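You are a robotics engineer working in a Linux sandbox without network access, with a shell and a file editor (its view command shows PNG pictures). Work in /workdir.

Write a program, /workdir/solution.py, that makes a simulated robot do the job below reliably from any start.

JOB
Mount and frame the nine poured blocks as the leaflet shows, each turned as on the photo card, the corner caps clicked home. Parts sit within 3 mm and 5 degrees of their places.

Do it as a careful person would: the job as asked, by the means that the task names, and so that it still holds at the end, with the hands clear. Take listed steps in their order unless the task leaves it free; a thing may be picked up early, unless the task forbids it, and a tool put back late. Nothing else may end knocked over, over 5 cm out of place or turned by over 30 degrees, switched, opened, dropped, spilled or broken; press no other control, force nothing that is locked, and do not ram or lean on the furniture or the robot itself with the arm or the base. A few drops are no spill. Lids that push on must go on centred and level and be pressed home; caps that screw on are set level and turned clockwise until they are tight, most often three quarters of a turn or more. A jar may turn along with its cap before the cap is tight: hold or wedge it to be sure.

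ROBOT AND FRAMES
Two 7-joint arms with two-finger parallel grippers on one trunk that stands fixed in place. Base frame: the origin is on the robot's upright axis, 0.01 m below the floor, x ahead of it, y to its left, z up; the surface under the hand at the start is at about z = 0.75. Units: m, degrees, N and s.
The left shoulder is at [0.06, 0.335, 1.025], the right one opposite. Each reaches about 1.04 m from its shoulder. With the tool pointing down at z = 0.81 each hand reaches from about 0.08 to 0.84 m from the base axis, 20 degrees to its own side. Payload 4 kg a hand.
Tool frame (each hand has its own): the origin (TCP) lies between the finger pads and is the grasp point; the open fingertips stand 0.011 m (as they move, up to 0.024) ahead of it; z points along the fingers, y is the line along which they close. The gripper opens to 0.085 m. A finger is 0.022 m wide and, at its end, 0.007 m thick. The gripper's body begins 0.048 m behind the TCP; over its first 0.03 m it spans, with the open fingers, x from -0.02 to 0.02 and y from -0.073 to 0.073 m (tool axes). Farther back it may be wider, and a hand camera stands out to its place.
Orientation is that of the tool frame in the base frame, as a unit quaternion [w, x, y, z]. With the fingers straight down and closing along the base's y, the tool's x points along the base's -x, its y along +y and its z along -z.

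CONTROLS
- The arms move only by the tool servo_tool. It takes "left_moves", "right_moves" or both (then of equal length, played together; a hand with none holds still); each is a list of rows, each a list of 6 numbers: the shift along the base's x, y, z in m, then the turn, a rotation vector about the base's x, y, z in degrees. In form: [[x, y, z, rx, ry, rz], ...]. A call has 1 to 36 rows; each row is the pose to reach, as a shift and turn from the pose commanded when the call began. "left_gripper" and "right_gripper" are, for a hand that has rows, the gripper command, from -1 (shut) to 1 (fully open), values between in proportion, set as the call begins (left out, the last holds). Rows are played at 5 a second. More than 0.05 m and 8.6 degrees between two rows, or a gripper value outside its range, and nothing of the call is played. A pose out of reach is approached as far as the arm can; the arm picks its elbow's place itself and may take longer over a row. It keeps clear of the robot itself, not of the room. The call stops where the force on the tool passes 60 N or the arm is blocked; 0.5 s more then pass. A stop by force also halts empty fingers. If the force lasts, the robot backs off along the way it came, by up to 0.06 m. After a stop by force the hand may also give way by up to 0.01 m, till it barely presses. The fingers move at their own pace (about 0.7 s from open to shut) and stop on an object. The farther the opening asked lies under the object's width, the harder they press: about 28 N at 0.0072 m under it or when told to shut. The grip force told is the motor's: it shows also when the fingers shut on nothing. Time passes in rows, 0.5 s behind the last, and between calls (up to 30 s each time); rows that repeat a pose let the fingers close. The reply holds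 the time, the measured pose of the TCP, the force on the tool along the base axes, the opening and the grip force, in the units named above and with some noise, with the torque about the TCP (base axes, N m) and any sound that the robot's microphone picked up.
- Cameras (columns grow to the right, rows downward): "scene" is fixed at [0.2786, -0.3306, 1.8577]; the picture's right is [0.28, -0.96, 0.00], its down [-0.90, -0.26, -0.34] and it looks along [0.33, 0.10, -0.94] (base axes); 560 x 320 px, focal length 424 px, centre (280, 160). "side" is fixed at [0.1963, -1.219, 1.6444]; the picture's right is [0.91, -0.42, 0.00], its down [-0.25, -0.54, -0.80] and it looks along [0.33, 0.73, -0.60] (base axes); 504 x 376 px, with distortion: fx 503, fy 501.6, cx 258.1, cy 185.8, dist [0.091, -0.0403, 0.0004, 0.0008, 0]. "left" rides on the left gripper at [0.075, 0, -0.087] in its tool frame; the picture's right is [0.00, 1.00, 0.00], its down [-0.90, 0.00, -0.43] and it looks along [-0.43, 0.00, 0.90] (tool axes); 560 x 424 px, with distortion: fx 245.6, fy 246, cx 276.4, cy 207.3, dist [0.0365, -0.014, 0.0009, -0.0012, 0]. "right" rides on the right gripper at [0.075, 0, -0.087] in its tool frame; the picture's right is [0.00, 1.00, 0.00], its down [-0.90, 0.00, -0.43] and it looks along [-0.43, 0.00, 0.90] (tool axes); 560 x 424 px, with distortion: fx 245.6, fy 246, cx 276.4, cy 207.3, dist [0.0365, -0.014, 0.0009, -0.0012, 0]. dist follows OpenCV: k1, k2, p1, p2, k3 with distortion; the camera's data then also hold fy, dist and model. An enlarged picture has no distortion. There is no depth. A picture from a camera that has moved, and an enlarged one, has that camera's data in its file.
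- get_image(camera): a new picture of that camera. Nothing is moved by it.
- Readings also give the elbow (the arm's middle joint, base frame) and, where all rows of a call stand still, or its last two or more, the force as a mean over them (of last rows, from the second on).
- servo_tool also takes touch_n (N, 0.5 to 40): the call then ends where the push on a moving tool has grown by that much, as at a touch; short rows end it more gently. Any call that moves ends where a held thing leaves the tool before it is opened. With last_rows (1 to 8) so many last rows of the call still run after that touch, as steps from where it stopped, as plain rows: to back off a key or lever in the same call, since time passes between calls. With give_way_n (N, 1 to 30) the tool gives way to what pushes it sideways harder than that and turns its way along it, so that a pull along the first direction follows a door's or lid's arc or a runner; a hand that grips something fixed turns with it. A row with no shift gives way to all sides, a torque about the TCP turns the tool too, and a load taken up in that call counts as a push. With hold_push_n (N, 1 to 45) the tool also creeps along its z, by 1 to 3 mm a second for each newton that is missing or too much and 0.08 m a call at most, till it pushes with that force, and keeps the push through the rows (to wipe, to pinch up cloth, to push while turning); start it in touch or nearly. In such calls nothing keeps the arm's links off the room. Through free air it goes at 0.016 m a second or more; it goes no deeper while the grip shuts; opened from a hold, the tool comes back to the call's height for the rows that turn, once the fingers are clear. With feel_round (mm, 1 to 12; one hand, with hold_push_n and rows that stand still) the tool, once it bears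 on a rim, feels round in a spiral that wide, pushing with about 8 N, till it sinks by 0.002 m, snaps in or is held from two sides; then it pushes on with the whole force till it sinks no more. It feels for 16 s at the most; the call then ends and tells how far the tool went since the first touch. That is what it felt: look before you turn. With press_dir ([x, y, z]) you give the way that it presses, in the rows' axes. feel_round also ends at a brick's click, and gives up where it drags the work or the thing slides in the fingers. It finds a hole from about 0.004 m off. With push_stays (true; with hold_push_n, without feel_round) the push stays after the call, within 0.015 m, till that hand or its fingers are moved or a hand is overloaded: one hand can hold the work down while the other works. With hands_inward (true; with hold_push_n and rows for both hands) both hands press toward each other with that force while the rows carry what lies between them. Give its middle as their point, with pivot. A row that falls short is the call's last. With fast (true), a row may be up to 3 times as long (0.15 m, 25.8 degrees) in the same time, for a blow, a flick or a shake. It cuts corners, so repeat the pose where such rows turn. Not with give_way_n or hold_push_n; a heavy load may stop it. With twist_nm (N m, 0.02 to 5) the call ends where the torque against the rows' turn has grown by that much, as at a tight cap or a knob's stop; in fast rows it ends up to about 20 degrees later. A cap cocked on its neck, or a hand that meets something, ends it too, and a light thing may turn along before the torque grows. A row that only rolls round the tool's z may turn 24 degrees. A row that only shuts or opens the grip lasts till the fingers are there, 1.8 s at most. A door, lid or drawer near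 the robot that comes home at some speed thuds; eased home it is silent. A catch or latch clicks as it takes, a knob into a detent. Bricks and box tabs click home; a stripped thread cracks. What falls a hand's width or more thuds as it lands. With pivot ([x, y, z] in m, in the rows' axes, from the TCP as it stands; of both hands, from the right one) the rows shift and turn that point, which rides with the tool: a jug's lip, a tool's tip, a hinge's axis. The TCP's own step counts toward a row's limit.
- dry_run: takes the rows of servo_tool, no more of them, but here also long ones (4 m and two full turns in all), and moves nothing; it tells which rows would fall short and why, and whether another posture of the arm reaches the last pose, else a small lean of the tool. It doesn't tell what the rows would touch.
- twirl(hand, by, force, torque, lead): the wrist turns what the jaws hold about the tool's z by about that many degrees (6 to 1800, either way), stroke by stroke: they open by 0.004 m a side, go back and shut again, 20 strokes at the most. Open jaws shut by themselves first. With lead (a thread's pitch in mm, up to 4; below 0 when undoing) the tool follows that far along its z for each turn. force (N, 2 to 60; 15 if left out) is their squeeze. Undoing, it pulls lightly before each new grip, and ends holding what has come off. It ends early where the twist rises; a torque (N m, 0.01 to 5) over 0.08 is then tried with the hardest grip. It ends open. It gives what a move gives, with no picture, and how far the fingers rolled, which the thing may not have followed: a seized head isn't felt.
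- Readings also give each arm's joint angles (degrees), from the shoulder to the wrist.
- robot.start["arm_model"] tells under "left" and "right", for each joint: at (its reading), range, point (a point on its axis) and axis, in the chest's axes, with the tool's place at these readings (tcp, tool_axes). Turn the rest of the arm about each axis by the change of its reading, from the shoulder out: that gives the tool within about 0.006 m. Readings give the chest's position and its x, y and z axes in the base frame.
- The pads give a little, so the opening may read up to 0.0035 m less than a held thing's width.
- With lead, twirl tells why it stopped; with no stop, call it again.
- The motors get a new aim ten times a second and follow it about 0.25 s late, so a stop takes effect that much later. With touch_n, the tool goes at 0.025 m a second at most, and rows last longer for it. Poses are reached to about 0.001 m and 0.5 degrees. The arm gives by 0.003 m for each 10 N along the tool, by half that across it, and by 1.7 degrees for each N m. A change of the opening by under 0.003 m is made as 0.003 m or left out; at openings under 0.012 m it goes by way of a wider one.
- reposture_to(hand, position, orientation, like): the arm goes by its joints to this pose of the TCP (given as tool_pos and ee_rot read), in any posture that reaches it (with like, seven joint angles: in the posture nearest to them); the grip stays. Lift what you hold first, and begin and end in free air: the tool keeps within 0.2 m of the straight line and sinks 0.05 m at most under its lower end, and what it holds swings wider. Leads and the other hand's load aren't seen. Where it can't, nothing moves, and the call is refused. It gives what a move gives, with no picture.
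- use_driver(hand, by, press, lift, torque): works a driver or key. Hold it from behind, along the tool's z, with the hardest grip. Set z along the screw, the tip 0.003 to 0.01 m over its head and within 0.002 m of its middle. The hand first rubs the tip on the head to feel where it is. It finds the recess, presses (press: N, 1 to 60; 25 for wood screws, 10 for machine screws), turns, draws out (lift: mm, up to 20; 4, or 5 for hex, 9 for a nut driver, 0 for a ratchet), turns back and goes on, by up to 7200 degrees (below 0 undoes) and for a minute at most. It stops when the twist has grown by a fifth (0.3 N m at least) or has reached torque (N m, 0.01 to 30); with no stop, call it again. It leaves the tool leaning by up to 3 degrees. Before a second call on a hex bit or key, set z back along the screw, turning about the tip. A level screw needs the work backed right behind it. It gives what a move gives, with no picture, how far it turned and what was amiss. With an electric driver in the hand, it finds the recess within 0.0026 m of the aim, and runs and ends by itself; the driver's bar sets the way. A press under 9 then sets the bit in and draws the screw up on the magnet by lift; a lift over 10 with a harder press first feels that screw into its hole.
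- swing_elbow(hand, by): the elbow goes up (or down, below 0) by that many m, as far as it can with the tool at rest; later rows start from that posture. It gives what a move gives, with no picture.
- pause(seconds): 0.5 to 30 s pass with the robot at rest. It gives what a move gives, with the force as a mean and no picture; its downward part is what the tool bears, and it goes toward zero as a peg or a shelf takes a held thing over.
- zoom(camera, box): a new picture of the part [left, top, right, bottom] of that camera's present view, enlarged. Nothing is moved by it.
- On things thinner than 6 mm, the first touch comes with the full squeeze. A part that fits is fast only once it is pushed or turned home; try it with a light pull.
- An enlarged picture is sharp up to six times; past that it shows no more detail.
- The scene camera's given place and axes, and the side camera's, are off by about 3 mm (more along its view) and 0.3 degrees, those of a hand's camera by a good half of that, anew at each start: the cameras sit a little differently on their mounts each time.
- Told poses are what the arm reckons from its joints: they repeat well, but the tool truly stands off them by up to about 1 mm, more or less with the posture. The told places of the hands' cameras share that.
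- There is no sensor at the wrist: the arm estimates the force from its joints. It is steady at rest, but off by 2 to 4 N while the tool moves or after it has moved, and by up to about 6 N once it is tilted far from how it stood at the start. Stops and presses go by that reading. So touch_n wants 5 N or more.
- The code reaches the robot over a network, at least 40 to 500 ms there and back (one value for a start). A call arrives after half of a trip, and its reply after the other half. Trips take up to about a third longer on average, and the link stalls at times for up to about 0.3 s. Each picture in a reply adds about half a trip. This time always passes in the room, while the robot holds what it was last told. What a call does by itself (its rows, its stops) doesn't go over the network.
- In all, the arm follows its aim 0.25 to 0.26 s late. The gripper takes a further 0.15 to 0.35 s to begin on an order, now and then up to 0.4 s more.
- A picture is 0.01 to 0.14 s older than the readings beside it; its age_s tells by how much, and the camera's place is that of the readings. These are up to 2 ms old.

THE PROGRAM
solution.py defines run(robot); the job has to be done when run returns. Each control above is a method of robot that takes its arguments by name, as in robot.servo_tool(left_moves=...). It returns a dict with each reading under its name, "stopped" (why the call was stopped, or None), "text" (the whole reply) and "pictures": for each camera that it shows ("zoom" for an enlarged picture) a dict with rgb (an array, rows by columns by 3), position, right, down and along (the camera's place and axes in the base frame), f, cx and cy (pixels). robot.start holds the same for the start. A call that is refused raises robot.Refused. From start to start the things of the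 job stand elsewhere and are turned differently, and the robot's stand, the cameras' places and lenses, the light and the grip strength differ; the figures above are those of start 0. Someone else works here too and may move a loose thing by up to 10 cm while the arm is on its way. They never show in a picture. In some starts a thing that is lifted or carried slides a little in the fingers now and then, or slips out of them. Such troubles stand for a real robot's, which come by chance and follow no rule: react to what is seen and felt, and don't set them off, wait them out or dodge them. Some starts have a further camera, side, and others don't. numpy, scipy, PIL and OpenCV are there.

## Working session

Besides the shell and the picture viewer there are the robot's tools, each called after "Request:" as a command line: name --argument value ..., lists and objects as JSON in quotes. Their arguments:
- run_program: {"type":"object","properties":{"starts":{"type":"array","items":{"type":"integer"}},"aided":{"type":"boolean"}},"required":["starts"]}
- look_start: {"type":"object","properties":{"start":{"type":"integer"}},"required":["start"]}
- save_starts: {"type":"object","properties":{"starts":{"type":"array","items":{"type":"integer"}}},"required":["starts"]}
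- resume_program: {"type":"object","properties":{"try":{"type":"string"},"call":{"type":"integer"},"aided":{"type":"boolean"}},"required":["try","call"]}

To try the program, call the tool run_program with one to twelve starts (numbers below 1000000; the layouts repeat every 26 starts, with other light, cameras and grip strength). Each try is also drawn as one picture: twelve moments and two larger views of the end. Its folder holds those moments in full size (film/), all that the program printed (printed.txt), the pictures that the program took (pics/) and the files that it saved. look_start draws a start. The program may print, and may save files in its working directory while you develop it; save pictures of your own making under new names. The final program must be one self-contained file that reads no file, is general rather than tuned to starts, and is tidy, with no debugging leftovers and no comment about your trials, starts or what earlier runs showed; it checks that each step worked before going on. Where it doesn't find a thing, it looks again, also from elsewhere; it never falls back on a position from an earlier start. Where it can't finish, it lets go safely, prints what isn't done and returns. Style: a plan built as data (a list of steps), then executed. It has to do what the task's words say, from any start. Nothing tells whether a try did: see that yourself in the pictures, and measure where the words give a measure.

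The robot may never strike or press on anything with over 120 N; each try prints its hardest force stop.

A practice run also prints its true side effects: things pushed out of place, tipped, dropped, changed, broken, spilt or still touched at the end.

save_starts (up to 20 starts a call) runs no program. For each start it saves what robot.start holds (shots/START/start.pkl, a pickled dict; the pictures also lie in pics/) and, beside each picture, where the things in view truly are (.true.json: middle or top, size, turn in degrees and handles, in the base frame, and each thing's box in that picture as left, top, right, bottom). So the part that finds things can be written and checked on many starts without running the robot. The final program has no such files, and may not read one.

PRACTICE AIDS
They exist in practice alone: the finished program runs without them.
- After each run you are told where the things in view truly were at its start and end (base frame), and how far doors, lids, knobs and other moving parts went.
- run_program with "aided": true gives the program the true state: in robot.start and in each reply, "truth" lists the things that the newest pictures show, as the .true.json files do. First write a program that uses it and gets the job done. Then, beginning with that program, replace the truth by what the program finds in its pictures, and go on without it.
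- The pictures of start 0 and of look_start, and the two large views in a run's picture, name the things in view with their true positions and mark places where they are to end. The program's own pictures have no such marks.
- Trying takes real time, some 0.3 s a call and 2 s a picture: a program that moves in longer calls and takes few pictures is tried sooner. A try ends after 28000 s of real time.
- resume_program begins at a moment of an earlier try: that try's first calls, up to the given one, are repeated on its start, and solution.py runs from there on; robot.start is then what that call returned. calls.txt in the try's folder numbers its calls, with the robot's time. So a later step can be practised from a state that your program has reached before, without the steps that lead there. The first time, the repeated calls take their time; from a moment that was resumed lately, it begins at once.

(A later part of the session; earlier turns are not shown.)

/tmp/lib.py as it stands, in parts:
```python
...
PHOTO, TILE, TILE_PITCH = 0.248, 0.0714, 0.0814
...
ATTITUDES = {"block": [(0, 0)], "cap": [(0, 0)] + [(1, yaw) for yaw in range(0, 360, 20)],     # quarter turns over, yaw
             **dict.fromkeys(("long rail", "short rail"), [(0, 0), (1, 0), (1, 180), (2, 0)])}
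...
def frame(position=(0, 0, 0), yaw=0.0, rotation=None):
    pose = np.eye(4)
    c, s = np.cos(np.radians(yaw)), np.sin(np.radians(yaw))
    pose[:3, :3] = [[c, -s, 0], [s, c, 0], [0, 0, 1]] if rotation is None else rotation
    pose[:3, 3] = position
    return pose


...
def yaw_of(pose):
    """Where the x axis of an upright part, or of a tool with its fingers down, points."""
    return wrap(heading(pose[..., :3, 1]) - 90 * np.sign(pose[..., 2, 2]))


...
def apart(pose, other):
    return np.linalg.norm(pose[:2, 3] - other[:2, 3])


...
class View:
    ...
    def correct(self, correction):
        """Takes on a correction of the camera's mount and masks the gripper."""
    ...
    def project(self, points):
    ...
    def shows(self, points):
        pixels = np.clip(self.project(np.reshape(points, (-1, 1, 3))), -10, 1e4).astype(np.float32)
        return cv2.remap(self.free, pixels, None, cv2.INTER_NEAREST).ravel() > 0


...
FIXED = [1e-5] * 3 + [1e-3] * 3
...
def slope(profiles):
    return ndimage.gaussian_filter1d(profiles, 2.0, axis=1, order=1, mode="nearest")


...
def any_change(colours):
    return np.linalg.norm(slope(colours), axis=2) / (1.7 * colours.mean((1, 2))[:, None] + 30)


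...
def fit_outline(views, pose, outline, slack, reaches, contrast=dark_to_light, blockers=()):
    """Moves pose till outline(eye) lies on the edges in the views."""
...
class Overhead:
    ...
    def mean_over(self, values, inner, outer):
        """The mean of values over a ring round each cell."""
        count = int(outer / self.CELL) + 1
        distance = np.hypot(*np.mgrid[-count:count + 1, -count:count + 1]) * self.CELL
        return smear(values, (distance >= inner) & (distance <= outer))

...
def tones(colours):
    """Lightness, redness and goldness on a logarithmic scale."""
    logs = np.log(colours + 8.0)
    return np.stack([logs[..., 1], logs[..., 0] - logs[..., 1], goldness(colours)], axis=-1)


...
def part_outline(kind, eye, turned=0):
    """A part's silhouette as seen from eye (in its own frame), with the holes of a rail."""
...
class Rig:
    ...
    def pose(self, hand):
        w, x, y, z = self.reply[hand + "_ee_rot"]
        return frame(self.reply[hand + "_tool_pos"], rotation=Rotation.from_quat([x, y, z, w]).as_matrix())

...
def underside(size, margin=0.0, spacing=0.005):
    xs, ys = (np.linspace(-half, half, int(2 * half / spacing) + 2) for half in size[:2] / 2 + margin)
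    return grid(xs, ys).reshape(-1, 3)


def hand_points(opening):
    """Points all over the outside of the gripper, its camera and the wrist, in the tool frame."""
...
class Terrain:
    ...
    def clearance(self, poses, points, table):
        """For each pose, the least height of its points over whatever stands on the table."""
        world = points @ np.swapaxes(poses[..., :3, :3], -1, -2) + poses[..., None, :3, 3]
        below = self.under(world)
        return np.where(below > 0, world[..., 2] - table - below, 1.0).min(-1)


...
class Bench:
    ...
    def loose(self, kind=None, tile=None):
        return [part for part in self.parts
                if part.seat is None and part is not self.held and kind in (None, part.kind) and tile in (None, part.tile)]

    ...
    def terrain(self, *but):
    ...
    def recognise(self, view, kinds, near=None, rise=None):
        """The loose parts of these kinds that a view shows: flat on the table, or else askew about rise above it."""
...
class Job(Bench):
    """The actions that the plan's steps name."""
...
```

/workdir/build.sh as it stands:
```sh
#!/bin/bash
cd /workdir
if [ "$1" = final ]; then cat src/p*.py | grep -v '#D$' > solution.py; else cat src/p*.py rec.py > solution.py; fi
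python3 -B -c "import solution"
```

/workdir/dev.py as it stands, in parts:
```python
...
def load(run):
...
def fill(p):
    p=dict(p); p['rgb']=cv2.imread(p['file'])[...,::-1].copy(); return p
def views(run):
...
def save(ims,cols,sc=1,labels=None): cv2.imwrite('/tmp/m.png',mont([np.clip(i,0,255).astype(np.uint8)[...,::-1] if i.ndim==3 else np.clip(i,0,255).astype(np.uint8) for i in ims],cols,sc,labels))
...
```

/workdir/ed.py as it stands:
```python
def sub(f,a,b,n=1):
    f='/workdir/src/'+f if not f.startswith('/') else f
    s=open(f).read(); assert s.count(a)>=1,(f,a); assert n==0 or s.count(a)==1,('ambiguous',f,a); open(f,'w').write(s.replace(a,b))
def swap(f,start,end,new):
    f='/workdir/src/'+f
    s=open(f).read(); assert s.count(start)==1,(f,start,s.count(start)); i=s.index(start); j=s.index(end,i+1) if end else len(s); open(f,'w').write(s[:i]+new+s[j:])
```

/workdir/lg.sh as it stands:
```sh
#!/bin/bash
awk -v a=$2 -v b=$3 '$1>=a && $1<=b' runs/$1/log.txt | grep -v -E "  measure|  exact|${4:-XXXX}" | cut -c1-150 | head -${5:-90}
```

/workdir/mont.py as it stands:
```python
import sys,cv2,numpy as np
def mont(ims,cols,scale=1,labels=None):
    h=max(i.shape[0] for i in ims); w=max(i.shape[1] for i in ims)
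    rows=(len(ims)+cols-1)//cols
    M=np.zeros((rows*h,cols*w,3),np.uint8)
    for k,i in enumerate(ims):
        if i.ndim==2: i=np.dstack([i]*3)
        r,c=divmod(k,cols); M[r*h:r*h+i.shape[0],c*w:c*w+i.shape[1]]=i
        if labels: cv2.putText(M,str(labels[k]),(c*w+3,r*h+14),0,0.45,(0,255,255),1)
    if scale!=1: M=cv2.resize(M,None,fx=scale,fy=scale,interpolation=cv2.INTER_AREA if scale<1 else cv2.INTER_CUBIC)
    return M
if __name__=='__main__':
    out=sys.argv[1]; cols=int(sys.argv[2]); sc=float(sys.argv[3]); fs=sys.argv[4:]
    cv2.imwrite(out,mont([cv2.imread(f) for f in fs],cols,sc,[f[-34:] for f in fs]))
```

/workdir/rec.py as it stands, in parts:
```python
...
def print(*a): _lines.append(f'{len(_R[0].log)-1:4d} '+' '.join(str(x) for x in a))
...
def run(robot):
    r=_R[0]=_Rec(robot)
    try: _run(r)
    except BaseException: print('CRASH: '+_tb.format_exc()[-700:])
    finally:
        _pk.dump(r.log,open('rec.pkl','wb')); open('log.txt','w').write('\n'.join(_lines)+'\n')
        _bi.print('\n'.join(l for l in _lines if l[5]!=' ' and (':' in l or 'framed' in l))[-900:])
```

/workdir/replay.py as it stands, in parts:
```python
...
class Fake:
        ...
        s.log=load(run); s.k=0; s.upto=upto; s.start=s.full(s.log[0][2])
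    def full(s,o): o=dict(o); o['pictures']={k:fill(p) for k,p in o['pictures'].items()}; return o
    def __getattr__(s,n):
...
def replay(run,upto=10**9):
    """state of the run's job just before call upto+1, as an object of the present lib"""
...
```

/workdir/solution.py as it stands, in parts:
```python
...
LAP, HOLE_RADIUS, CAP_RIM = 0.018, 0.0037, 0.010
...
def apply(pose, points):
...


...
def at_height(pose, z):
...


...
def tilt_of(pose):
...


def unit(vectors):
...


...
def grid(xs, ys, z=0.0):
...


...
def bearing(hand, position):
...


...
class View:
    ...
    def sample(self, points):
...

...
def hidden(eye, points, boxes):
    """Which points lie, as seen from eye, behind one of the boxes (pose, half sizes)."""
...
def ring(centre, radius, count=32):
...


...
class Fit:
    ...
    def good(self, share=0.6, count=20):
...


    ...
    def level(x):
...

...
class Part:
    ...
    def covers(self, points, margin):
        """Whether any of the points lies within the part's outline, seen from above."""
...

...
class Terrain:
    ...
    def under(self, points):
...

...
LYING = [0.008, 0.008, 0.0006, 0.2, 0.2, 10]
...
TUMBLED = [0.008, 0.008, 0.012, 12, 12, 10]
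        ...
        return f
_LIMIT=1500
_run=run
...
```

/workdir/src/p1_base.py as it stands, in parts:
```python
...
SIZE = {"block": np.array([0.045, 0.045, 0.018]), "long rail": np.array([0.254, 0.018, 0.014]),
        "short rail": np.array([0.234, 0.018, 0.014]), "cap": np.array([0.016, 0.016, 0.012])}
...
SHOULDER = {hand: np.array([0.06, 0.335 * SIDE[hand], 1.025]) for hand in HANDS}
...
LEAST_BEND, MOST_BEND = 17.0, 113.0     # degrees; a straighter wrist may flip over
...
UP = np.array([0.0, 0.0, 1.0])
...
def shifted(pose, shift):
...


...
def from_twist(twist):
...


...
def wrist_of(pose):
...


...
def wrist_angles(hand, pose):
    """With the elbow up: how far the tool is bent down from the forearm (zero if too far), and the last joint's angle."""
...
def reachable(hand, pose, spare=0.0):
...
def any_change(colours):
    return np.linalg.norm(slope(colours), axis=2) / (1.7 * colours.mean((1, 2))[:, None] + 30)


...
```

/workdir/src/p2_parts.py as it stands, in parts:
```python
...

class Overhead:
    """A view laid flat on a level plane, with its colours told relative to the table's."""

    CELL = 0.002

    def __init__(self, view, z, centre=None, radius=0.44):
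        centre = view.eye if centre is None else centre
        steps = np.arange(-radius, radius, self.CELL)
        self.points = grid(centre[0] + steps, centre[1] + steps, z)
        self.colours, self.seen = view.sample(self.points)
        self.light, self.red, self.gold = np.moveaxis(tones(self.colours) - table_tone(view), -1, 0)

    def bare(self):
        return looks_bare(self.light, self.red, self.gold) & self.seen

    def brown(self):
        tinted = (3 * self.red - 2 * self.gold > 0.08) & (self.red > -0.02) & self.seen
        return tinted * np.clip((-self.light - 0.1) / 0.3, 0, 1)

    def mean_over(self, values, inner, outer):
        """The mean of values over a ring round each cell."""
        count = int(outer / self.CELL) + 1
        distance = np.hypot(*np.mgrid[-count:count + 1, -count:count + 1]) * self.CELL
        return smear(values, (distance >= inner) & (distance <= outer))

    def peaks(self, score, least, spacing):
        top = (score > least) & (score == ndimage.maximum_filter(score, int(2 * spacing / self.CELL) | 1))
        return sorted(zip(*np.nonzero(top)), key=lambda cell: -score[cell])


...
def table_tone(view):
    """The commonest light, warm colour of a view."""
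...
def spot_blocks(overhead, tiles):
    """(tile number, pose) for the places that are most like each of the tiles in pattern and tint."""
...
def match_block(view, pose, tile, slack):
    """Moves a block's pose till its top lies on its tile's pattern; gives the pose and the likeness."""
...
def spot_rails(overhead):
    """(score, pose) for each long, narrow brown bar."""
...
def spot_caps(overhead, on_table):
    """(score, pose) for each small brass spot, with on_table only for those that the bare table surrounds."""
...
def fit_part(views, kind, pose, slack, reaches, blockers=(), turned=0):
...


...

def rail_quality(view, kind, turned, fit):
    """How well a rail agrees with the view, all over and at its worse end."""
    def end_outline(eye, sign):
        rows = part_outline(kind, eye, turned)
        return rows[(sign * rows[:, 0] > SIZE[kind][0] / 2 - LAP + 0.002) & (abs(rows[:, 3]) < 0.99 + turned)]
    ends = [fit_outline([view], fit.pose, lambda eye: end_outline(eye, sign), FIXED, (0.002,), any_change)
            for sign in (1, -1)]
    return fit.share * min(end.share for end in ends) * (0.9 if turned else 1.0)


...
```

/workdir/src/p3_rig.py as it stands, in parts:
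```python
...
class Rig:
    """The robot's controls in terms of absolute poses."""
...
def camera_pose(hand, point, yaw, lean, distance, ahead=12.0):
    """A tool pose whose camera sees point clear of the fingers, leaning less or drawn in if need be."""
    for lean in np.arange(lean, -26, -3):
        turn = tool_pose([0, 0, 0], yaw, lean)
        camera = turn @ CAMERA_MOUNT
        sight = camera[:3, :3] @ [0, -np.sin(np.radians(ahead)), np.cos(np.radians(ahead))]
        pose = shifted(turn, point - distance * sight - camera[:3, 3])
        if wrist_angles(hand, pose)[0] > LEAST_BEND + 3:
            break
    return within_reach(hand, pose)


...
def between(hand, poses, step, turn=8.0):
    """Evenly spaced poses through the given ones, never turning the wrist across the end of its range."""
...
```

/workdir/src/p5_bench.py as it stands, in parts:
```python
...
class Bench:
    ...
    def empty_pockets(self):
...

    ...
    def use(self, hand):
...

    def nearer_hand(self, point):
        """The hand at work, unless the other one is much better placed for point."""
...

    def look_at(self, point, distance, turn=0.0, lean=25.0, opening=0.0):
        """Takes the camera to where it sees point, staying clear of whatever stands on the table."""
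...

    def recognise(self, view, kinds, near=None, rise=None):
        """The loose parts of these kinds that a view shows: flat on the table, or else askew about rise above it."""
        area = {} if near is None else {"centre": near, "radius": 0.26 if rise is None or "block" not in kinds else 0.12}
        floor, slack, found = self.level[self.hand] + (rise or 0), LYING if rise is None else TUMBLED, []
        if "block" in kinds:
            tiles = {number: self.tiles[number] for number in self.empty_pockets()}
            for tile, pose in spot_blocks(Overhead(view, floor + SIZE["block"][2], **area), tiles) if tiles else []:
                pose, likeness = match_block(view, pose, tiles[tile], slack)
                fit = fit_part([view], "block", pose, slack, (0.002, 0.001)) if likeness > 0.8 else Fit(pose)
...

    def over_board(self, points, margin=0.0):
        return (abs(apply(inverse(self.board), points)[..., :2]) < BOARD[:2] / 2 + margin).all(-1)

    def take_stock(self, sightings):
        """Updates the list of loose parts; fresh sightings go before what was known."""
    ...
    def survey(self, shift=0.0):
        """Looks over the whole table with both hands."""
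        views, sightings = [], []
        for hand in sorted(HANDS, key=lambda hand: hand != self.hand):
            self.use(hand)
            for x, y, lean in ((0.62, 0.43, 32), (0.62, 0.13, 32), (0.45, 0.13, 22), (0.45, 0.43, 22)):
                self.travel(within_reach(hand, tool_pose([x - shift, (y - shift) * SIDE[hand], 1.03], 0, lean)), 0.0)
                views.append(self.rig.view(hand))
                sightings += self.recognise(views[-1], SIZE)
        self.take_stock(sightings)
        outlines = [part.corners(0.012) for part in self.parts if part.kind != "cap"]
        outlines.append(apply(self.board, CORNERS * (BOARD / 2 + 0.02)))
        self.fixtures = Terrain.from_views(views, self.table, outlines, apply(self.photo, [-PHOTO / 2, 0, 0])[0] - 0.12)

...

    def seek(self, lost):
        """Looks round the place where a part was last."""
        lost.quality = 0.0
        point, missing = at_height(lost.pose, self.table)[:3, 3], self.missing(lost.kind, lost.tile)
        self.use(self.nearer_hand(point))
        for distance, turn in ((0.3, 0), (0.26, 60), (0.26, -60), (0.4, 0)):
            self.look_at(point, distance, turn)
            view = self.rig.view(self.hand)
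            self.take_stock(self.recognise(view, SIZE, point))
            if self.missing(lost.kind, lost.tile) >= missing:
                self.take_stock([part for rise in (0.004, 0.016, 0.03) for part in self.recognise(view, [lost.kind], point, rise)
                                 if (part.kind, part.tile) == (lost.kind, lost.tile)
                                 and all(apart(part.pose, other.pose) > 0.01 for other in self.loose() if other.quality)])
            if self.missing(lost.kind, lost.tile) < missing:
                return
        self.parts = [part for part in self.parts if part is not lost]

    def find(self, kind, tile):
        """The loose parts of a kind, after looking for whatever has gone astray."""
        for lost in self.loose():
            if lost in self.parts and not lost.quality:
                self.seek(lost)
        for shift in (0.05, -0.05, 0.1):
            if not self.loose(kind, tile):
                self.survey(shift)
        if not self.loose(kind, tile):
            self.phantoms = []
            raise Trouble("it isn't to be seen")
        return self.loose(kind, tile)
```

```bash
cd /workdir && cat > t11.py <<'E'
from dev import *
import collections
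def mk(a,b,c):
    def f(col): return np.linalg.norm(slope(tones(col))*[a,b,c],axis=2)
    return f
def mk2(k):
    def f(col):
        s=col.sum(2,keepdims=True)+40
        return 0.7*any_change(col)+k*np.linalg.norm(slope(col/s),axis=2)
    return f
C={'old':any_change,'t1':mk(.7,2,1),'t2':mk(.5,3,1.5),'c2':mk2(2),'c4':mk2(4)}
R=collections.defaultdict(list)
for f in sorted(glob.glob('/tmp/ms_*.pkl')):
    for m in pickle.load(open(f,'rb')):
        if m['kind']=='cap' or m['share']<.5: continue
        for v in m['views']: v.colours=v.rgb.astype(np.float32)
        k=m['kind']; base=None
        for n,c in C.items():
            F=max((fit_outline(m['views'],m['pose'],lambda e:part_outline(k,e),m['tight'],r,c,m['blockers']) for r in ((.0012,.0008),(.003,.0015,.0008))),key=lambda f:f.share)
            base=base or F
            W=fit_outline(m['views'],m['pose']@frame([.006,.006,0],10),lambda e:part_outline(k,e),m['tight'],(.0012,.0008),c,m['blockers'])
            R[k[-5:],m['who'],n].append((F.share,apart(F.pose,base.pose)*1000,W.share))
for k in sorted(R): r=np.array(R[k]); print(k,len(r),np.percentile(r[:,0],[0,10,50]),np.percentile(r[:,1],[50,90]),r[:,2].mean().round(2))
E
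time python3 t11.py
```

```text
(' rail', 'confirm', 'c2') 27 [0.799 0.853 0.923] [0.013 0.069] 0.03
(' rail', 'confirm', 'c4') 27 [0.792 0.834 0.924] [0.023 0.12 ] 0.05
(' rail', 'confirm', 'old') 27 [0.781 0.819 0.901] [0. 0.] 0.04
(' rail', 'confirm', 't1') 27 [0.809 0.862 0.928] [0.059 0.186] 0.06
(' rail', 'confirm', 't2') 27 [0.764 0.876 0.933] [0.085 0.221] 0.13
(' rail', 'measure_held', 'c2') 75 [0.764 0.842 0.918] [0.02  0.124] 0.09
(' rail', 'measure_held', 'c4') 75 [0.764 0.841 0.914] [0.028 0.178] 0.14
(' rail', 'measure_held', 'old') 75 [0.764 0.845 0.915] [0. 0.] 0.09
(' rail', 'measure_held', 't1') 75 [0.75  0.845 0.914] [0.068 0.204] 0.16
(' rail', 'measure_held', 't2') 75 [0.763 0.834 0.918] [0.101 0.254] 0.25
(' rail', 'sits', 'c2') 23 [0.661 0.727 0.85 ] [0.039 0.197] 0.06
(' rail', 'sits', 'c4') 23 [0.746 0.764 0.851] [0.053 0.245] 0.13
(' rail', 'sits', 'old') 23 [0.672 0.704 0.826] [0. 0.] 0.07
(' rail', 'sits', 't1') 23 [0.74 0.78 0.85] [0.099 0.249] 0.14
(' rail', 'sits', 't2') 23 [0.757 0.802 0.874] [0.102 0.28 ] 0.23
('block', 'confirm', 'c2') 64 [0.355 0.887 0.979] [0.041 0.139] 0.13
('block', 'confirm', 'c4') 64 [0.392 0.889 0.979] [0.052 0.252] 0.18
('block', 'confirm', 'old') 64 [0.343 0.861 0.958] [0. 0.] 0.13
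('block', 'confirm', 't1') 64 [0.35  0.835 0.972] [0.109 0.277] 0.19
('block', 'confirm', 't2') 64 [0.449 0.837 0.961] [0.109 0.383] 0.24
('block', 'measure_held', 'c2') 125 [0.522 0.888 0.989] [0.033 0.151] 0.22
('block', 'measure_held', 'c4') 125 [0.598 0.904 0.989] [0.049 0.185] 0.31
('block', 'measure_held', 'old') 125 [0.522 0.909 0.978] [0. 0.] 0.22
('block', 'measure_held', 't1') 125 [0.622 0.891 0.968] [0.141 0.413] 0.33
('block', 'measure_held', 't2') 125 [0.596 0.853 0.957] [0.164 0.429] 0.4
('block', 'sits', 'c2') 55 [0.827 0.903 0.973] [0.036 0.089] 0.17
('block', 'sits', 'c4') 55 [0.827 0.901 0.964] [0.068 0.303] 0.27
('block', 'sits', 'old') 55 [0.818 0.901 0.964] [0. 0.] 0.18
('block', 'sits', 't1') 55 [0.827 0.876 0.945] [0.244 0.532] 0.32
('block', 'sits', 't2') 55 [0.827 0.858 0.909] [0.334 0.633] 0.41
real	1m23.752s
user	1m22.945s
sys	0m0.694s
```

```bash
cd /workdir && python3 - <<'E'
from ed import *
sub('p1_base.py','''    return np.linalg.norm(slope(colours), axis=2) / (1.7 * colours.mean((1, 2))[:, None] + 30)
''','''    tints = colours / (colours.sum(2, keepdims=True) + 40)
    return (np.linalg.norm(slope(colours), axis=2) / (2.3 * colours.mean((1, 2))[:, None] + 40)
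            + 2.3 * np.linalg.norm(slope(tints), axis=2))
''')
sub('p3_rig.py','''        if wrist_angles(hand, pose)[0] > LEAST_BEND + 3:
''','''        if wrist_angles(hand, pose)[0] > LEAST_BEND + 3 and np.linalg.norm((wrist_of(pose) - SHOULDER[hand])[:2]) > 0.27:
''')
E
cat > inject.py <<'E'

_P={'block':0.25,'long rail':0.6,'short rail':0.6,'cap':0.4}; _rng=np.random.default_rng(); _due=[None]; _n={}
_pick=Job.pick
def _pick2(self,part,transfer):
    _due[0]=None; _pick(self,part,transfer)
    if _rng.random()<_P[part.kind]: _due[0]=[self,int(_rng.integers(3,45)),part]
Job.pick=_pick2
_play=Rig.play
def _play2(self,hand,poses,opening=None,**o):
    d=_due[0]
    if d and d[0].held is d[2] and d[0].hand==hand:
        if d[1]>len(poses): d[1]=max(1,d[1]-len(poses)-3)
        else:
            _due[0]=None; _play(self,hand,poses[:d[1]],opening,**o); a=self.aim[hand]; w=d[2].width
            j=d[0]; h=j.terrain().clearance(a@j.in_hand,underside(SIZE[d[2].kind],.01),j.table)
            r=_rng.uniform(-1,1)*(12 if d[2].kind=='block' else 62)*(h>.008 and (a@j.in_hand)[2,3]-j.table>.012)
            b=a@frame([0,0,.02])@from_twist([0,0,0,np.radians(r),0,0])@frame([0,0,-.02])
            if j.terrain().clearance(b,hand_points(.05),j.table)<.003 or not reachable(hand,b): b=a; r=0
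            _play(self,hand,between(hand,[a,b],.02)); _play(self,hand,[b]*4,min(.085,w+.02))
            if abs(r)>30: _play(self,hand,[b@frame([0,0,-.06])]*2,fast=True); _play(self,hand,between(hand,[self.aim[hand],shifted(a,UP*.03)],.02))
            else: _play(self,hand,between(hand,[b,shifted(a,UP*.03)],.02))
            _play(self,hand,[self.aim[hand]]*6,w-.009); print('  INJECT',d[2].kind,a[:3,3].round(3),round(r))
            return 'the held thing left the tool'
    return _play(self,hand,poses,opening,**o)
Rig.play=_play2
E
cat >> rec.py <<'E'
_find=Job.find; _miss=[0]
def _find2(self,kind,tile):
    try: return _find(self,kind,tile)
    except Trouble as e:
        _miss[0]+='to be seen' in str(e)
        if _miss[0]>=1: raise KeyboardInterrupt
        raise
Job.find=_find2
E
sed -i "s/except BaseException: print('CRASH: '+_tb.format_exc()\[-700:\])/except KeyboardInterrupt: print('GAVE UP: here')\n    except BaseException: print('CRASH: '+_tb.format_exc()[-700:])/" rec.py
./build.sh
```

```text
(no output)
```

```bash
cd /workdir && cat > t10.py <<'E'
from replay import *
for run,a in (('runs/017_start31',325),('runs/017_start30',396)):
  j=replay(run,a); ims=[]
  for v in views(run):
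    if a<v.call<a+22:
        v.correct(j.rig.correction[v.hand]); j.hand=v.hand; lost=[p for p in j.loose() if not p.quality][0]
        print(v.call,[[(p.kind[0],p.turned,float(round(p.quality,2)),p.pose[:3,3].round(3)) for p in j.recognise(v,['short rail'],lost.pose[:3,3],rise)] for rise in (None,.004,.016,.03)])
E
python3 t10.py | cut -c1-250
```

```text
328 [[], [], [], []]
330 [[], [], [('s', 1, 0.6, array([0.411, 0.356, 0.754]))], []]
334 [[], [], [], []]
336 [[], [], [], []]
338 [[], [], [], []]
340 [[], [], [], []]
342 [[('s', 1, 0.6, array([0.412, 0.355, 0.738]))], [], [('s', 1, 0.71, array([0.414, 0.344, 0.756]))], []]
344 [[], [], [('l', 0, 0.73, array([0.574, 0.129, 0.763]))], [('s', 2, 0.61, array([0.566, 0.139, 0.776]))]]
398 [[], [], [], []]
400 [[], [], [], []]
402 [[], [('l', 2, 0.67, array([ 0.509, -0.041,  0.737]))], [('s', 2, 0.63, array([ 0.508, -0.038,  0.752]))], [('s', 2, 0.6, array([ 0.508, -0.036,  0.753]))]]
404 [[], [], [], [('s', 0, 0.64, array([0.614, 0.074, 0.763]))]]
406 [[], [], [], []]
408 [[], [('s', 1, 0.62, array([ 0.627, -0.151,  0.743]))], [('l', 0, 0.71, array([ 0.636, -0.156,  0.737]))], []]
410 [[], [('s', 2, 0.61, array([0.621, 0.074, 0.75 ])), ('s', 2, 0.67, array([ 0.507, -0.04 ,  0.762])), ('s', 1, 0.66, array([ 0.62 , -0.155,  0.737]))], [('s', 1, 0.67, array([0.615, 0.076, 0.747])), ('s', 0, 0.66, array([ 0.508, -0.046,  0.757])),
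412 [[], [], [], []]
415 [[], [('s', 1, 0.62, array([ 0.755, -0.016,  0.738]))], [], []]
417 [[], [('l', 0, 0.69, array([0.624, 0.086, 0.73 ]))], [('s', 2, 0.6, array([ 0.641, -0.143,  0.751]))], []]
```

```bash
cd /workdir && python3 - <<'E'
from ed import *
swap('p2_parts.py','class Overhead:','    def bare(','''class Overhead:
    """Views laid flat on a level plane and blended, with their colours told relative to the table's."""

    CELL = 0.002

    def __init__(self, views, z, centre=None, radius=0.44):
        centre = views[0].eye if centre is None else centre
        steps = np.arange(-radius, radius, self.CELL)
        self.points = grid(centre[0] + steps, centre[1] + steps, z)
        colours, seen = (np.array(layers) for layers in zip(*(view.sample(self.points) for view in views)))
        weights = np.float32(seen / np.maximum(seen.sum(0), 1))[..., None]
        self.colours, self.seen = (weights * colours).sum(0), seen.any(0)
        relative = tones(colours) - np.array([table_tone(view) for view in views])[:, None, None]
        self.light, self.red, self.gold = np.moveaxis((weights * relative).sum(0), -1, 0)

''')
swap('p2_parts.py','def rail_quality(',None,'''def rail_quality(views, kind, turned, fit):
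    """How well a rail agrees with the views, all over and at its worse end."""
    def end_outline(eye, sign):
        rows = part_outline(kind, eye, turned)
        return rows[(sign * rows[:, 0] > SIZE[kind][0] / 2 - LAP + 0.002) & (abs(rows[:, 3]) < 0.99 + turned)]
    ends = [fit_outline(views, fit.pose, lambda eye: end_outline(eye, sign), FIXED, (0.002,), any_change) for sign in (1, -1)]
    return fit.share * min(end.share for end in ends) * (0.9 if turned else 1.0)


def identify_rail(views, kinds, pose, slack):
    """(quality, kind, quarter turns, pose) of the rail that lies at about this pose."""
    best = (0.0, None, 0, pose)
    for turned, yaw in ATTITUDES["long rail"]:
        for kind in kinds if best[0] < 0.85 else ():
            fit = fit_part(views, kind, pose @ frame(yaw=yaw), slack, (0.007, 0.004, 0.002), turned=turned)
            best = max(best, (rail_quality(views, kind, turned, fit), kind, turned, fit.pose), key=lambda option: option[0])
    return best


''')
swap('p5_bench.py','    def recognise(','    def over_board(','''    def recognise(self, views, kinds, near=None, rise=None):
        """The loose parts of these kinds that the views agree on: flat on the table, or else askew about rise above it."""
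        area = {} if near is None else {"centre": near, "radius": 0.26 if rise is None or "block" not in kinds else 0.12}
        floor, slack, found = self.level[self.hand] + (rise or 0), LYING if rise is None else TUMBLED, []
        tiles = {number: self.tiles[number] for number in self.empty_pockets() if "block" in kinds}
        for view in views if tiles else ():
            for tile, pose in spot_blocks(Overhead([view], floor + SIZE["block"][2], **area), tiles):
                pose, likeness = match_block(view, pose, tiles[tile], slack)
                fit = fit_part(views, "block", pose, slack, (0.003, 0.002, 0.001)) if likeness > 0.8 else Fit(pose)
                if fit.share > 0.5:
                    found.append(Part("block", fit.pose, tile, likeness * fit.share))
        overhead, rails = Overhead(views, floor + 0.0065, **area), [kind for kind in kinds if "rail" in kind]
        for _, pose in spot_rails(overhead)[:12] if rails else ():
            quality, kind, turned, pose = identify_rail(views, rails, at_height(pose, floor), slack)
            if quality > (0.6 if rise is None else 0.4):
                found.append(Part(kind, pose, None, quality, turned=turned))
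        for score, pose in spot_caps(overhead, rise is None)[:12] if "cap" in kinds else ():
            fit = fit_part(views, "cap", at_height(pose, floor), slack, (0.004, 0.002))
            foreign = (self.fixtures.under(ring(fit.pose[:3, 3], 0.02)[:, :3]) > 0).mean()
            if score > 0.3 and fit.good(0.6) and foreign < 0.4:
                found.append(Part("cap", fit.pose, None, min(2 * score, 0.8) * fit.share * (1 - foreign / 2)))
        for part in found:
            part.flat = rise is None
            part.quality *= 0.6 + 0.4 * unit(views[0].eye - part.pose[:3, 3])[2]
        return [part for part in found if self.plausible(part, views[0].eye)]

    def plausible(self, part, eye):
        """Whether a sighting is neither a mounted part, nor a picture on the card, nor known to be false."""
        point = part.pose[:3, 3]
        mounted = any(other.seat is not None and other.kind.split()[-1] in part.kind and other.covers(point, -0.002)
                      and abs(other.pose[2, 3] - point[2]) < 0.008 for other in self.parts)
        doubts = sum((kind, flat) == (part.kind, part.flat) and apart(pose, part.pose) < 0.015 for kind, flat, pose in self.phantoms)
        return not (mounted or doubts > 1 or (part.flat and self.over_board(point))
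                    or hidden(eye, point[None], [(self.photo, np.array([0.17, 0.14, 0.002]))])[0])

''')
sub('p5_bench.py','self.recognise(views[-1], SIZE)','self.recognise(views[-1:], SIZE)')
swap('p5_bench.py','    def seek(','    def find(','''    def seek(self, lost):
        """Looks round the place where a part was last, from several sides unless it lies flat."""
        lost.quality = 0.0
        point, missing, views = at_height(lost.pose, self.table)[:3, 3], self.missing(lost.kind, lost.tile), []
        self.use(self.nearer_hand(point))
        for spot in apply(frame(point, bearing(self.hand, point)), [[0, 0, 0], [0, 0.11, 0], [-0.08, 0, 0], [0, -0.11, 0]]):
            self.look_at(spot, 0.27)
            views.append(self.rig.view(self.hand))
            self.take_stock(self.recognise(views[-1:], SIZE, point))
            if self.missing(lost.kind, lost.tile) < missing:
                return
        sightings = [part for rise in np.arange(0, 0.04, 0.008) for part in self.recognise(views, [lost.kind], point, rise)
                     if part.tile == lost.tile and all(apart(part.pose, other.pose) > 0.01 for other in self.loose() if other.quality)]
        print("   askew", [(round(p.quality, 2), p.turned, (p.pose[:3, 3] - UP * self.table).round(3).tolist(), round(tilt_of(p.pose))) for p in sorted(sightings, key=lambda p: -p.quality)[:3]])  #D
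        self.parts = [part for part in self.parts if part is not lost] + sorted(sightings, key=lambda part: part.quality)[-1:]

''')
sub('p5_bench.py','''                self.survey(shift)
''','''                self.survey(shift)
            if not self.loose(kind, tile):
                self.seek(Part(kind, shifted(self.board, [0, shift, 0]), tile))
''')
sub('p5_bench.py','for shift in (0.05, -0.05, 0.1):','for shift in (0.05, -0.05):')
E
./build.sh; cat inject.py >> solution.py; sed -i 's/^_LIMIT=1500/_LIMIT=1100/' solution.py; python3 -B -c "import solution"; grep -n "Overhead(\|recognise(" src/*.py | cut -c1-140
```

```text
src/p5_bench.py:213:    def recognise(self, views, kinds, near=None, rise=None):
src/p5_bench.py:219:            for tile, pose in spot_blocks(Overhead([view], floor + SIZE["block"][2], **area), tiles):
src/p5_bench.py:224:        overhead, rails = Overhead(views, floor + 0.0065, **area), [kind for kind in kinds if "rail" in kind]
src/p5_bench.py:274:                sightings += self.recognise(views[-1:], SIZE)
src/p5_bench.py:327:            self.take_stock(self.recognise(views[-1:], SIZE, point))
src/p5_bench.py:330:        sightings = [part for rise in np.arange(0, 0.04, 0.008) for part in self.recognise(views, [lost.kind], point, ri
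```

Request:
run_program --starts '[26,33,41]' --aided true

```text
start 26: the program ran to its end; ended at 724 s after 268 calls; force stops 0; side effects: none; picture: runs/018_start26/film.png
truly, at the start (base frame, m): backing board middle [0.519, -0.177, 0.76], turned 86.0 degrees; purple poured block middle [0.61, -0.53, 0.751], turned -1.0 degrees; pink poured block middle [0.773, -0.561, 0.751], turned 131.0 degrees; red poured block middle [0.476, -0.534, 0.751], turned 49.0 degrees; blue poured block middle [0.795, -0.428, 0.751], turned -161.0 degrees; white poured block middle [0.692, -0.442, 0.751], turned 78.0 degrees; orange poured block middle [0.737, -0.143, 0.751], turned -115.0 degrees; teal poured block middle [0.567, -0.446, 0.751], turned -105.0 degrees; green poured block middle [0.783, -0.241, 0.751], turned 161.0 degrees; yellow poured block middle [0.434, -0.349, 0.751], turned -166.0 degrees; long frame rail middle [0.64, 0.013, 0.749], turned 176.0 degrees; short frame rail middle [0.673, 0.052, 0.749], turned -1.0 degrees; long frame rail middle [0.698, 0.101, 0.749], turned -8.0 degrees; short frame rail middle [0.801, 0.169, 0.749], turned 3.0 degrees; corner cap middle [0.568, 0.303, 0.748], turned 42.0 degrees; corner cap middle [0.767, 0.293, 0.748], turned 167.0 degrees
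truly, at the end (base frame, m): backing board middle [0.519, -0.177, 0.76], turned 86.0 degrees; purple poured block middle [0.465, -0.236, 0.762], turned 86.0 degrees; pink poured block middle [0.469, -0.174, 0.762], turned 86.0 degrees; red poured block middle [0.473, -0.112, 0.762], turned 86.0 degrees; blue poured block middle [0.527, -0.24, 0.762], turned 86.0 degrees; white poured block middle [0.692, -0.443, 0.751], turned 78.0 degrees; orange poured block middle [0.737, -0.143, 0.751], turned -115.0 degrees; teal poured block middle [0.567, -0.446, 0.751], turned -105.0 degrees; green poured block middle [0.783, -0.241, 0.751], turned 161.0 degrees; yellow poured block middle [0.434, -0.349, 0.751], turned -166.0 degrees; long frame rail middle [0.64, 0.013, 0.749], turned 176.0 degrees; short frame rail middle [0.673, 0.052, 0.749], turned -1.0 degrees; long frame rail middle [0.698, 0.101, 0.749], turned -8.0 degrees; short frame rail middle [0.801, 0.169, 0.749], turned 3.0 degrees; corner cap middle [0.568, 0.303, 0.748], turned 42.0 degrees; corner cap middle [0.767, 0.293, 0.748], turned 167.0 degrees
  88 top left block: it slipped out of the fingers
 110 top left block: it slipped out of the fingers
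 148 top middle block: it slipped out of the fingers
 153 top middle block: it isn't where it was
 157 top middle block: it isn't where it was
 268 GAVE UP: here

start 33: the program ran to its end; ended at 793 s after 319 calls; force stops 0; side effects: none; picture: runs/018_start33/film.png
truly, at the start (base frame, m): backing board middle [0.65, -0.134, 0.757], turned -83.0 degrees; purple poured block middle [0.648, -0.438, 0.748], turned 13.0 degrees; pink poured block middle [0.761, -0.421, 0.748], turned -117.0 degrees; red poured block middle [0.695, -0.539, 0.748], turned 83.0 degrees; blue poured block middle [0.781, -0.341, 0.748], turned 176.0 degrees; white poured block middle [0.536, -0.579, 0.748], turned -19.0 degrees; orange poured block middle [0.434, -0.422, 0.748], turned -28.0 degrees; teal poured block middle [0.578, -0.417, 0.748], turned -100.0 degrees; green poured block middle [0.792, -0.498, 0.748], turned 109.0 degrees; yellow poured block middle [0.654, -0.354, 0.748], turned -138.0 degrees; long frame rail middle [0.629, 0.046, 0.746], turned 2.0 degrees; short frame rail middle [0.597, 0.156, 0.746], turned -177.0 degrees; long frame rail middle [0.593, 0.1, 0.746], turned 7.0 degrees; short frame rail middle [0.475, 0.199, 0.746], turned -4.0 degrees; corner cap middle [0.693, 0.353, 0.745], turned -69.0 degrees; corner cap middle [0.753, 0.215, 0.745], turned 151.0 degrees
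truly, at the end (base frame, m): backing board middle [0.65, -0.134, 0.757], turned -83.0 degrees; purple poured block middle [0.693, -0.066, 0.759], turned -83.0 degrees; pink poured block middle [0.701, -0.128, 0.759], turned -83.0 degrees; red poured block middle [0.708, -0.189, 0.759], turned -83.0 degrees; blue poured block middle [0.632, -0.074, 0.759], turned -83.0 degrees; white poured block middle [0.536, -0.579, 0.748], turned -19.0 degrees; orange poured block middle [0.434, -0.422, 0.748], turned -28.0 degrees; teal poured block middle [0.578, -0.417, 0.748], turned -100.0 degrees; green poured block middle [0.792, -0.498, 0.748], turned 109.0 degrees; yellow poured block middle [0.654, -0.354, 0.748], turned -138.0 degrees; long frame rail middle [0.629, 0.046, 0.746], turned 2.0 degrees; short frame rail middle [0.597, 0.156, 0.746], turned -177.0 degrees; long frame rail middle [0.593, 0.1, 0.746], turned 7.0 degrees; short frame rail middle [0.475, 0.199, 0.746], turned -4.0 degrees; corner cap middle [0.693, 0.353, 0.745], turned -69.0 degrees; corner cap middle [0.753, 0.215, 0.745], turned 151.0 degrees
  88 top left block: it slipped out of the fingers
 114 top left block: it slipped out of the fingers
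 159 top middle block: it slipped out of the fingers
 187 top middle block: it slipped out of the fingers
 225 top right block: it slipped out of the fingers
 319 GAVE UP: here

start 41: the program ran to its end; ended at 894 s after 417 calls; force stops 0; side effects: none; picture: runs/018_start41/film.png
truly, at the start (base frame, m): backing board middle [0.656, -0.092, 0.759], turned -94.0 degrees; purple poured block middle [0.698, -0.517, 0.75], turned 40.0 degrees; pink poured block middle [0.637, -0.587, 0.75], turned 5.0 degrees; red poured block middle [0.478, -0.314, 0.75], turned 51.0 degrees; blue poured block middle [0.639, -0.285, 0.75], turned 59.0 degrees; white poured block middle [0.622, -0.516, 0.75], turned 85.0 degrees; orange poured block middle [0.389, -0.377, 0.75], turned -92.0 degrees; teal poured block middle [0.375, -0.451, 0.75], turned 174.0 degrees; green poured block middle [0.719, -0.344, 0.75], turned 45.0 degrees; yellow poured block middle [0.56, -0.395, 0.75], turned -150.0 degrees; long frame rail middle [0.686, 0.052, 0.748], turned -5.0 degrees; short frame rail middle [0.515, 0.156, 0.748], turned 168.0 degrees; long frame rail middle [0.917, 0.326, 0.748], turned -148.0 degrees; short frame rail middle [0.63, 0.216, 0.748], turned -5.0 degrees; corner cap middle [0.743, 0.103, 0.747], turned -1.0 degrees; corner cap middle [0.561, 0.313, 0.747], turned 116.0 degrees
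truly, at the end (base frame, m): 
 out of the fingers
 335 left rail: it slipped out of the fingers
 384 right rail: it slipped out of the fingers
 416 right rail: there is no room to turn it
 416 right rail: there is no room to turn it
 416 right rail: there is no room to turn it
 416 right rail: there is no room to turn it
 416 right rail: there is no room to turn it
 416 right rail: there is no room to turn it
 416 right rail: there is no room to turn it
 416 right rail: there is no room to turn it
 416 right rail: there is no room to turn it
 416 right rail: there is no room to turn it
 416 right rail: there is no room to turn it
 416 right rail: there is no room to turn it
 416 right rail: there is no room to turn it
 416 right rail: there is no room to turn it
 416 right rail: there is no room to turn it
 417 Not done: right rail; top rail; bottom rail; top left cap; top right cap; bottom left cap; bottom right cap
```

```bash
cd /workdir && cat > t5.py <<'E'
from replay import *
ims=[]
for run,xy in (('runs/018_start26',[.692,-.442]),('runs/018_start33',[.536,-.579])):
  j=replay(run,79); P=np.array([*xy,j.table+.018])
  for v in views(run):
    if not(58<v.call<80 and v.shows(P)[0]): continue
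    v.correct(j.rig.correction[v.hand]); j.hand=v.hand
    tiles=dict(enumerate(j.tiles)); o=Overhead([v],j.table+.018)
    c=spot_blocks(o,tiles); cell=tuple(np.round((P[:2]-o.points[0,0,:2])/.002).astype(int))
    print(v.call,'bare',o.mean_over(o.bare(),0,.02)[cell],[p[:2,3] for t,p in c if t==4])
    for t,p in c:
        if np.linalg.norm(p[:2,3]-xy)<.02:
            pose,l=match_block(v,p,tiles[t],LYING); f=fit_part([v],'block',pose,LYING,(.003,.002,.001))
            print('  ',t,round(l,2),f.share,f.count,pose[:2,3],yaw_of(pose))
    ims.append(cv2.resize(cv2.getRectSubPix(v.rgb,(90,90),tuple(map(float,v.project(P)))),(200,200),interpolation=cv2.INTER_CUBIC))
  ims.append(cv2.resize(j.tiles[4],(200,200)))
save(ims,5)
E
python3 t5.py 2>&1 | tail -30
```

```text
60 bare 3.330669e-16 [array([ 0.691 , -0.4411]), array([ 0.945 , -0.1731]), array([ 0.937 , -0.0011])]
   4 0.96 1.0 142 [ 0.6916 -0.4415] 167.49274746234636
62 bare 2.220446e-16 [array([ 0.6904, -0.4415]), array([ 0.8944, -0.1595]), array([ 0.9724, -0.0835])]
   4 0.97 0.9507042253521126 135 [ 0.6906 -0.4414] 167.31183320503953
64 bare 2.220446e-16 [array([ 0.6903, -0.4427]), array([ 0.4923, -0.1207])]
   4 0.97 0.971830985915493 138 [ 0.6908 -0.4417] 167.74497711518632
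66 bare 2.220446e-16 [array([ 0.6918, -0.4425]), array([ 0.6678, -0.7805]), array([ 0.6858, -0.4285])]
   4 0.96 1.0 142 [ 0.6914 -0.4419] 167.2768326231785
   4 0.27 0.43661971830985913 62 [ 0.6847 -0.4268] -8.304845338713676
60 bare 2.220446e-16 [array([ 0.9229, -0.2847]), array([ 0.9229, -0.1427]), array([0.8989, 0.0073])]
66 bare 2.9117856e-16 [array([ 0.4783, -0.7884]), array([ 0.7163, -0.8064]), array([ 0.3623, -0.7904])]
```

View /tmp/m.png

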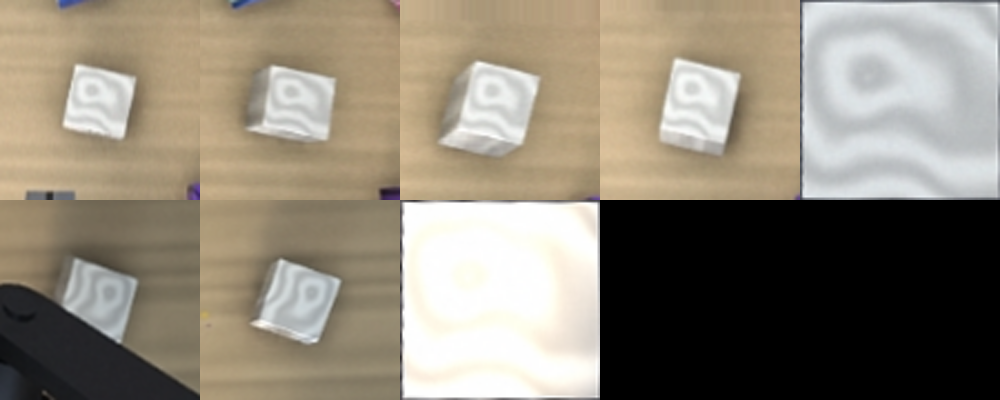

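```bash
cd /workdir && ./lg.sh 018_start26 79 270 'align|board|grip|held|down|route|stopped' 60; python3 - <<'E'
from replay import *
j=replay('runs/018_start26',79)
print([(p.kind[0],p.tile,p.pose[:2,3].round(2)) for p in j.parts if p.kind=='block'])
log=load('runs/018_start33')
save([fill(p)['rgb'] for c in range(8,12) for p in log[c][2]['pictures'].values()],2)
E
```

```text
  79 top left block 254.0
  82    confirm 0 0.99 140 [ 0.3 -1.  -0.2  0.9 -1.3  1.9]
  88 top left block: it slipped out of the fingers
  88 top left block 278.8
  93    confirm 0 1.0 142 [ 0.  -0.4 -0.   1.2  0.1 -3. ]
 109   INJECT block [ 0.464 -0.236  0.784] 0
 110 top left block: it slipped out of the fingers
 110 top left block 317.1
 119    askew [(0.97, 0, [0.464, -0.236, 0.012], 1), (0.96, 0, [0.464, -0.236, 0.012], 3), (0.96, 0, [0.464, -0.236, 0.012], 3)]
 121    confirm 0 0.99 109 [-0.6 -0.6 -0.7 -9.  11.5  0.3]
 136    sits 0.97 107 [-0.4 -0.2 -0.6 -0.5  0.6 -4.4]
 136 top middle block 374.1
 138    confirm 0 0.96 136 [-1.7  0.3  0.2  0.6 -0.1 -8.3]
 147   INJECT block [ 0.69  -0.443  0.804] 6
 148 top middle block: it slipped out of the fingers
 148 top middle block 398.7
 153    confirm 0 0.48 68 [ 2.1 -1.7  0.1 -0.  -0.1  5.5]
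 153 top middle block: it isn't where it was
 153 top middle block 410.9
 157    confirm 0 0.38 54 [ 1.9 -1.5  0.   0.1 -0.1  5. ]
 157 top middle block: it isn't where it was
 157 top middle block 422.4
 165    askew [(0.88, 0, [0.693, -0.444, 0.018], 3), (0.88, 0, [0.693, -0.444, 0.018], 3), (0.88, 0, [0.693, -0.444, 0.018], 3)]
 167    confirm 0 0.99 141 [  0.    0.2  -0.3  43.6 -19.4  -7.5]
 182    sits 1.0 110 [ 0.1 -0.1 -0.7 -0.3  0.4 -0.7]
 182 top right block 480.5
 184    confirm 0 0.98 139 [-0.5 -0.4 -0.   0.5  0.3 -3.8]
 199    sits 0.95 105 [-0.6  0.2 -0.8  0.2  1.3 -0.9]
 199 middle left block 513.2
 201    confirm 0 0.99 141 [-0.6 -0.3 -0.2  0.1 -0.5 -6.8]
 216    sits 0.99 109 [ 0.1  0.1 -0.4  0.2 -1.1  1. ]
 216 middle middle block 547.7
 243    askew []
 268    askew []
 268 GAVE UP: here
[('b', 4, array([ 0.69, -0.44])), ('b', 6, array([ 0.57, -0.45])), ('b', 0, array([ 0.61, -0.53])), ('b', 7, array([ 0.78, -0.24])), ('b', 5, array([ 0.74, -0.14])), ('b', 3, array([ 0.79, -0.43])), ('b', 8, array([ 0.43, -0.35])), ('b', 1, array([ 0.77, -0.56])), ('b', 2, array([ 0.47, -0.53]))]
```

View /tmp/m.png

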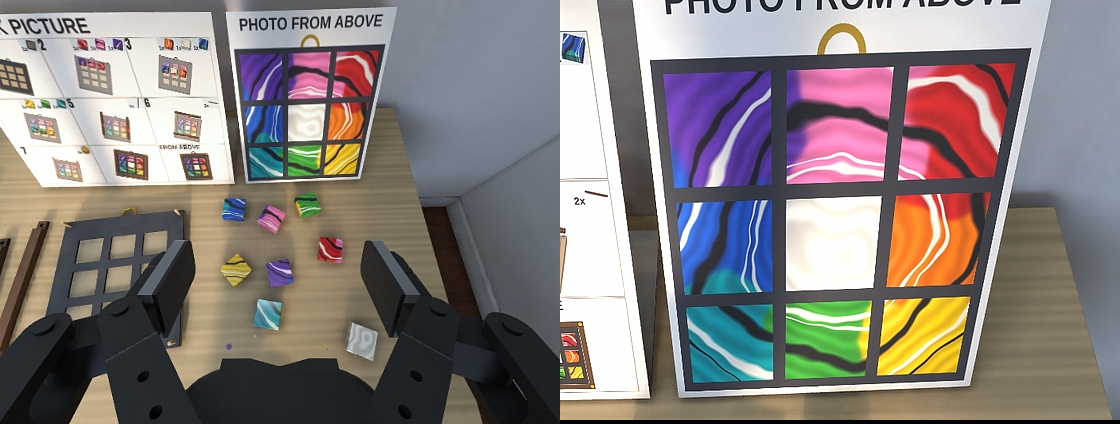

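```bash
cd /workdir && python3 - <<'E'
from replay import *
run='runs/018_start33'
j=replay(run,79); t=j.tiles[4]
print([np.percentile(t[...,k],[5,25,50,75,95]) for k in range(3)])
st=((np.arange(90) + 0.5) / 90 - 0.5) * TILE
ims=[cv2.resize((t[...,k]-215)*6,(180,180)) for k in range(3)]
for v in views(run):
    if v.call>80: break
    c,s=v.sample(apply(j.photo,grid(st,st))); c2,s2=v.sample(grid(st/3+.52,st/3-.33,j.table))
    print(v.call,v.hand,round(v.colours.mean()),np.median(c[s],0) if s.mean()>.9 else '-',np.median(c2[s2],0) if s2.all() else '-')
    if s.mean()>.9: ims.append(cv2.resize(c,(180,180)))
save(ims,6)
E
for d in shots/*/; do python3 -c "
import cv2,sys;im=cv2.imread('$d/pics/000_scene.png'); print('${d:6}',round((im.min(2)>250).mean(),3),end=' ')" 2>/dev/null; done
```

```text
[array([213.9915, 253.8428, 254.7212, 255.    , 255.    ]), array([210.7693, 248.9951, 254.4609, 255.    , 255.    ]), array([205.6202, 233.8438, 248.4653, 254.5828, 255.    ])]
5 right 126 - [163.125  150.1875 123.2812]
7 right 120 - -
9 right 113 [237.7812 231.5527 219.0264] [148.835  138.9336 116.124 ]
10 right 145 [254.7188 254.4458 248.5176] -
12 right 105 - -
14 right 111 - -
16 right 122 - [165.6133 153.2939 125.875 ]
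18 right 106 - [167.4434 155.8896 130.0449]
21 left 110 - -
23 left 113 - -
25 left 102 - -
27 left 116 - -
34 left 105 - -
36 left 83 - -
38 left 111 - [162.8252 141.3125 112.4092]
40 left 95 - -
42 left 101 - -
50 right 110 - [150.874  138.9277 113.7104]
52 right 97 - -
54 right 112 - -
56 right 107 - -
58 right 109 - [144.2793 133.6172 111.0703]
60 right 109 - -
62 right 111 - [127.3721 116.5312  95.0742]
64 right 120 - [162.4507 149.9941 123.3438]
66 right 110 - [169.9902 158.3213 131.9375]
71 left 110 - -
73 left 117 - -
75 left 108 - -
77 left 102 - -
0/ 0.0 1/ 0.0 10/ 0.003 11/ 0.0 12/ 0.0 13/ 0.0 14/ 0.0 15/ 0.001 16/ 0.0 17/ 0.001 18/ 0.0 19/ 0.0 2/ 0.005 20/ 0.0 21/ 0.0 22/ 0.014 23/ 0.002 24/ 0.0 25/ 0.0 3/ 0.007 4/ 0.007 5/ 0.004 6/ 0.001 7/ 0.002 8/ 0.0 9/ 0.0 
```

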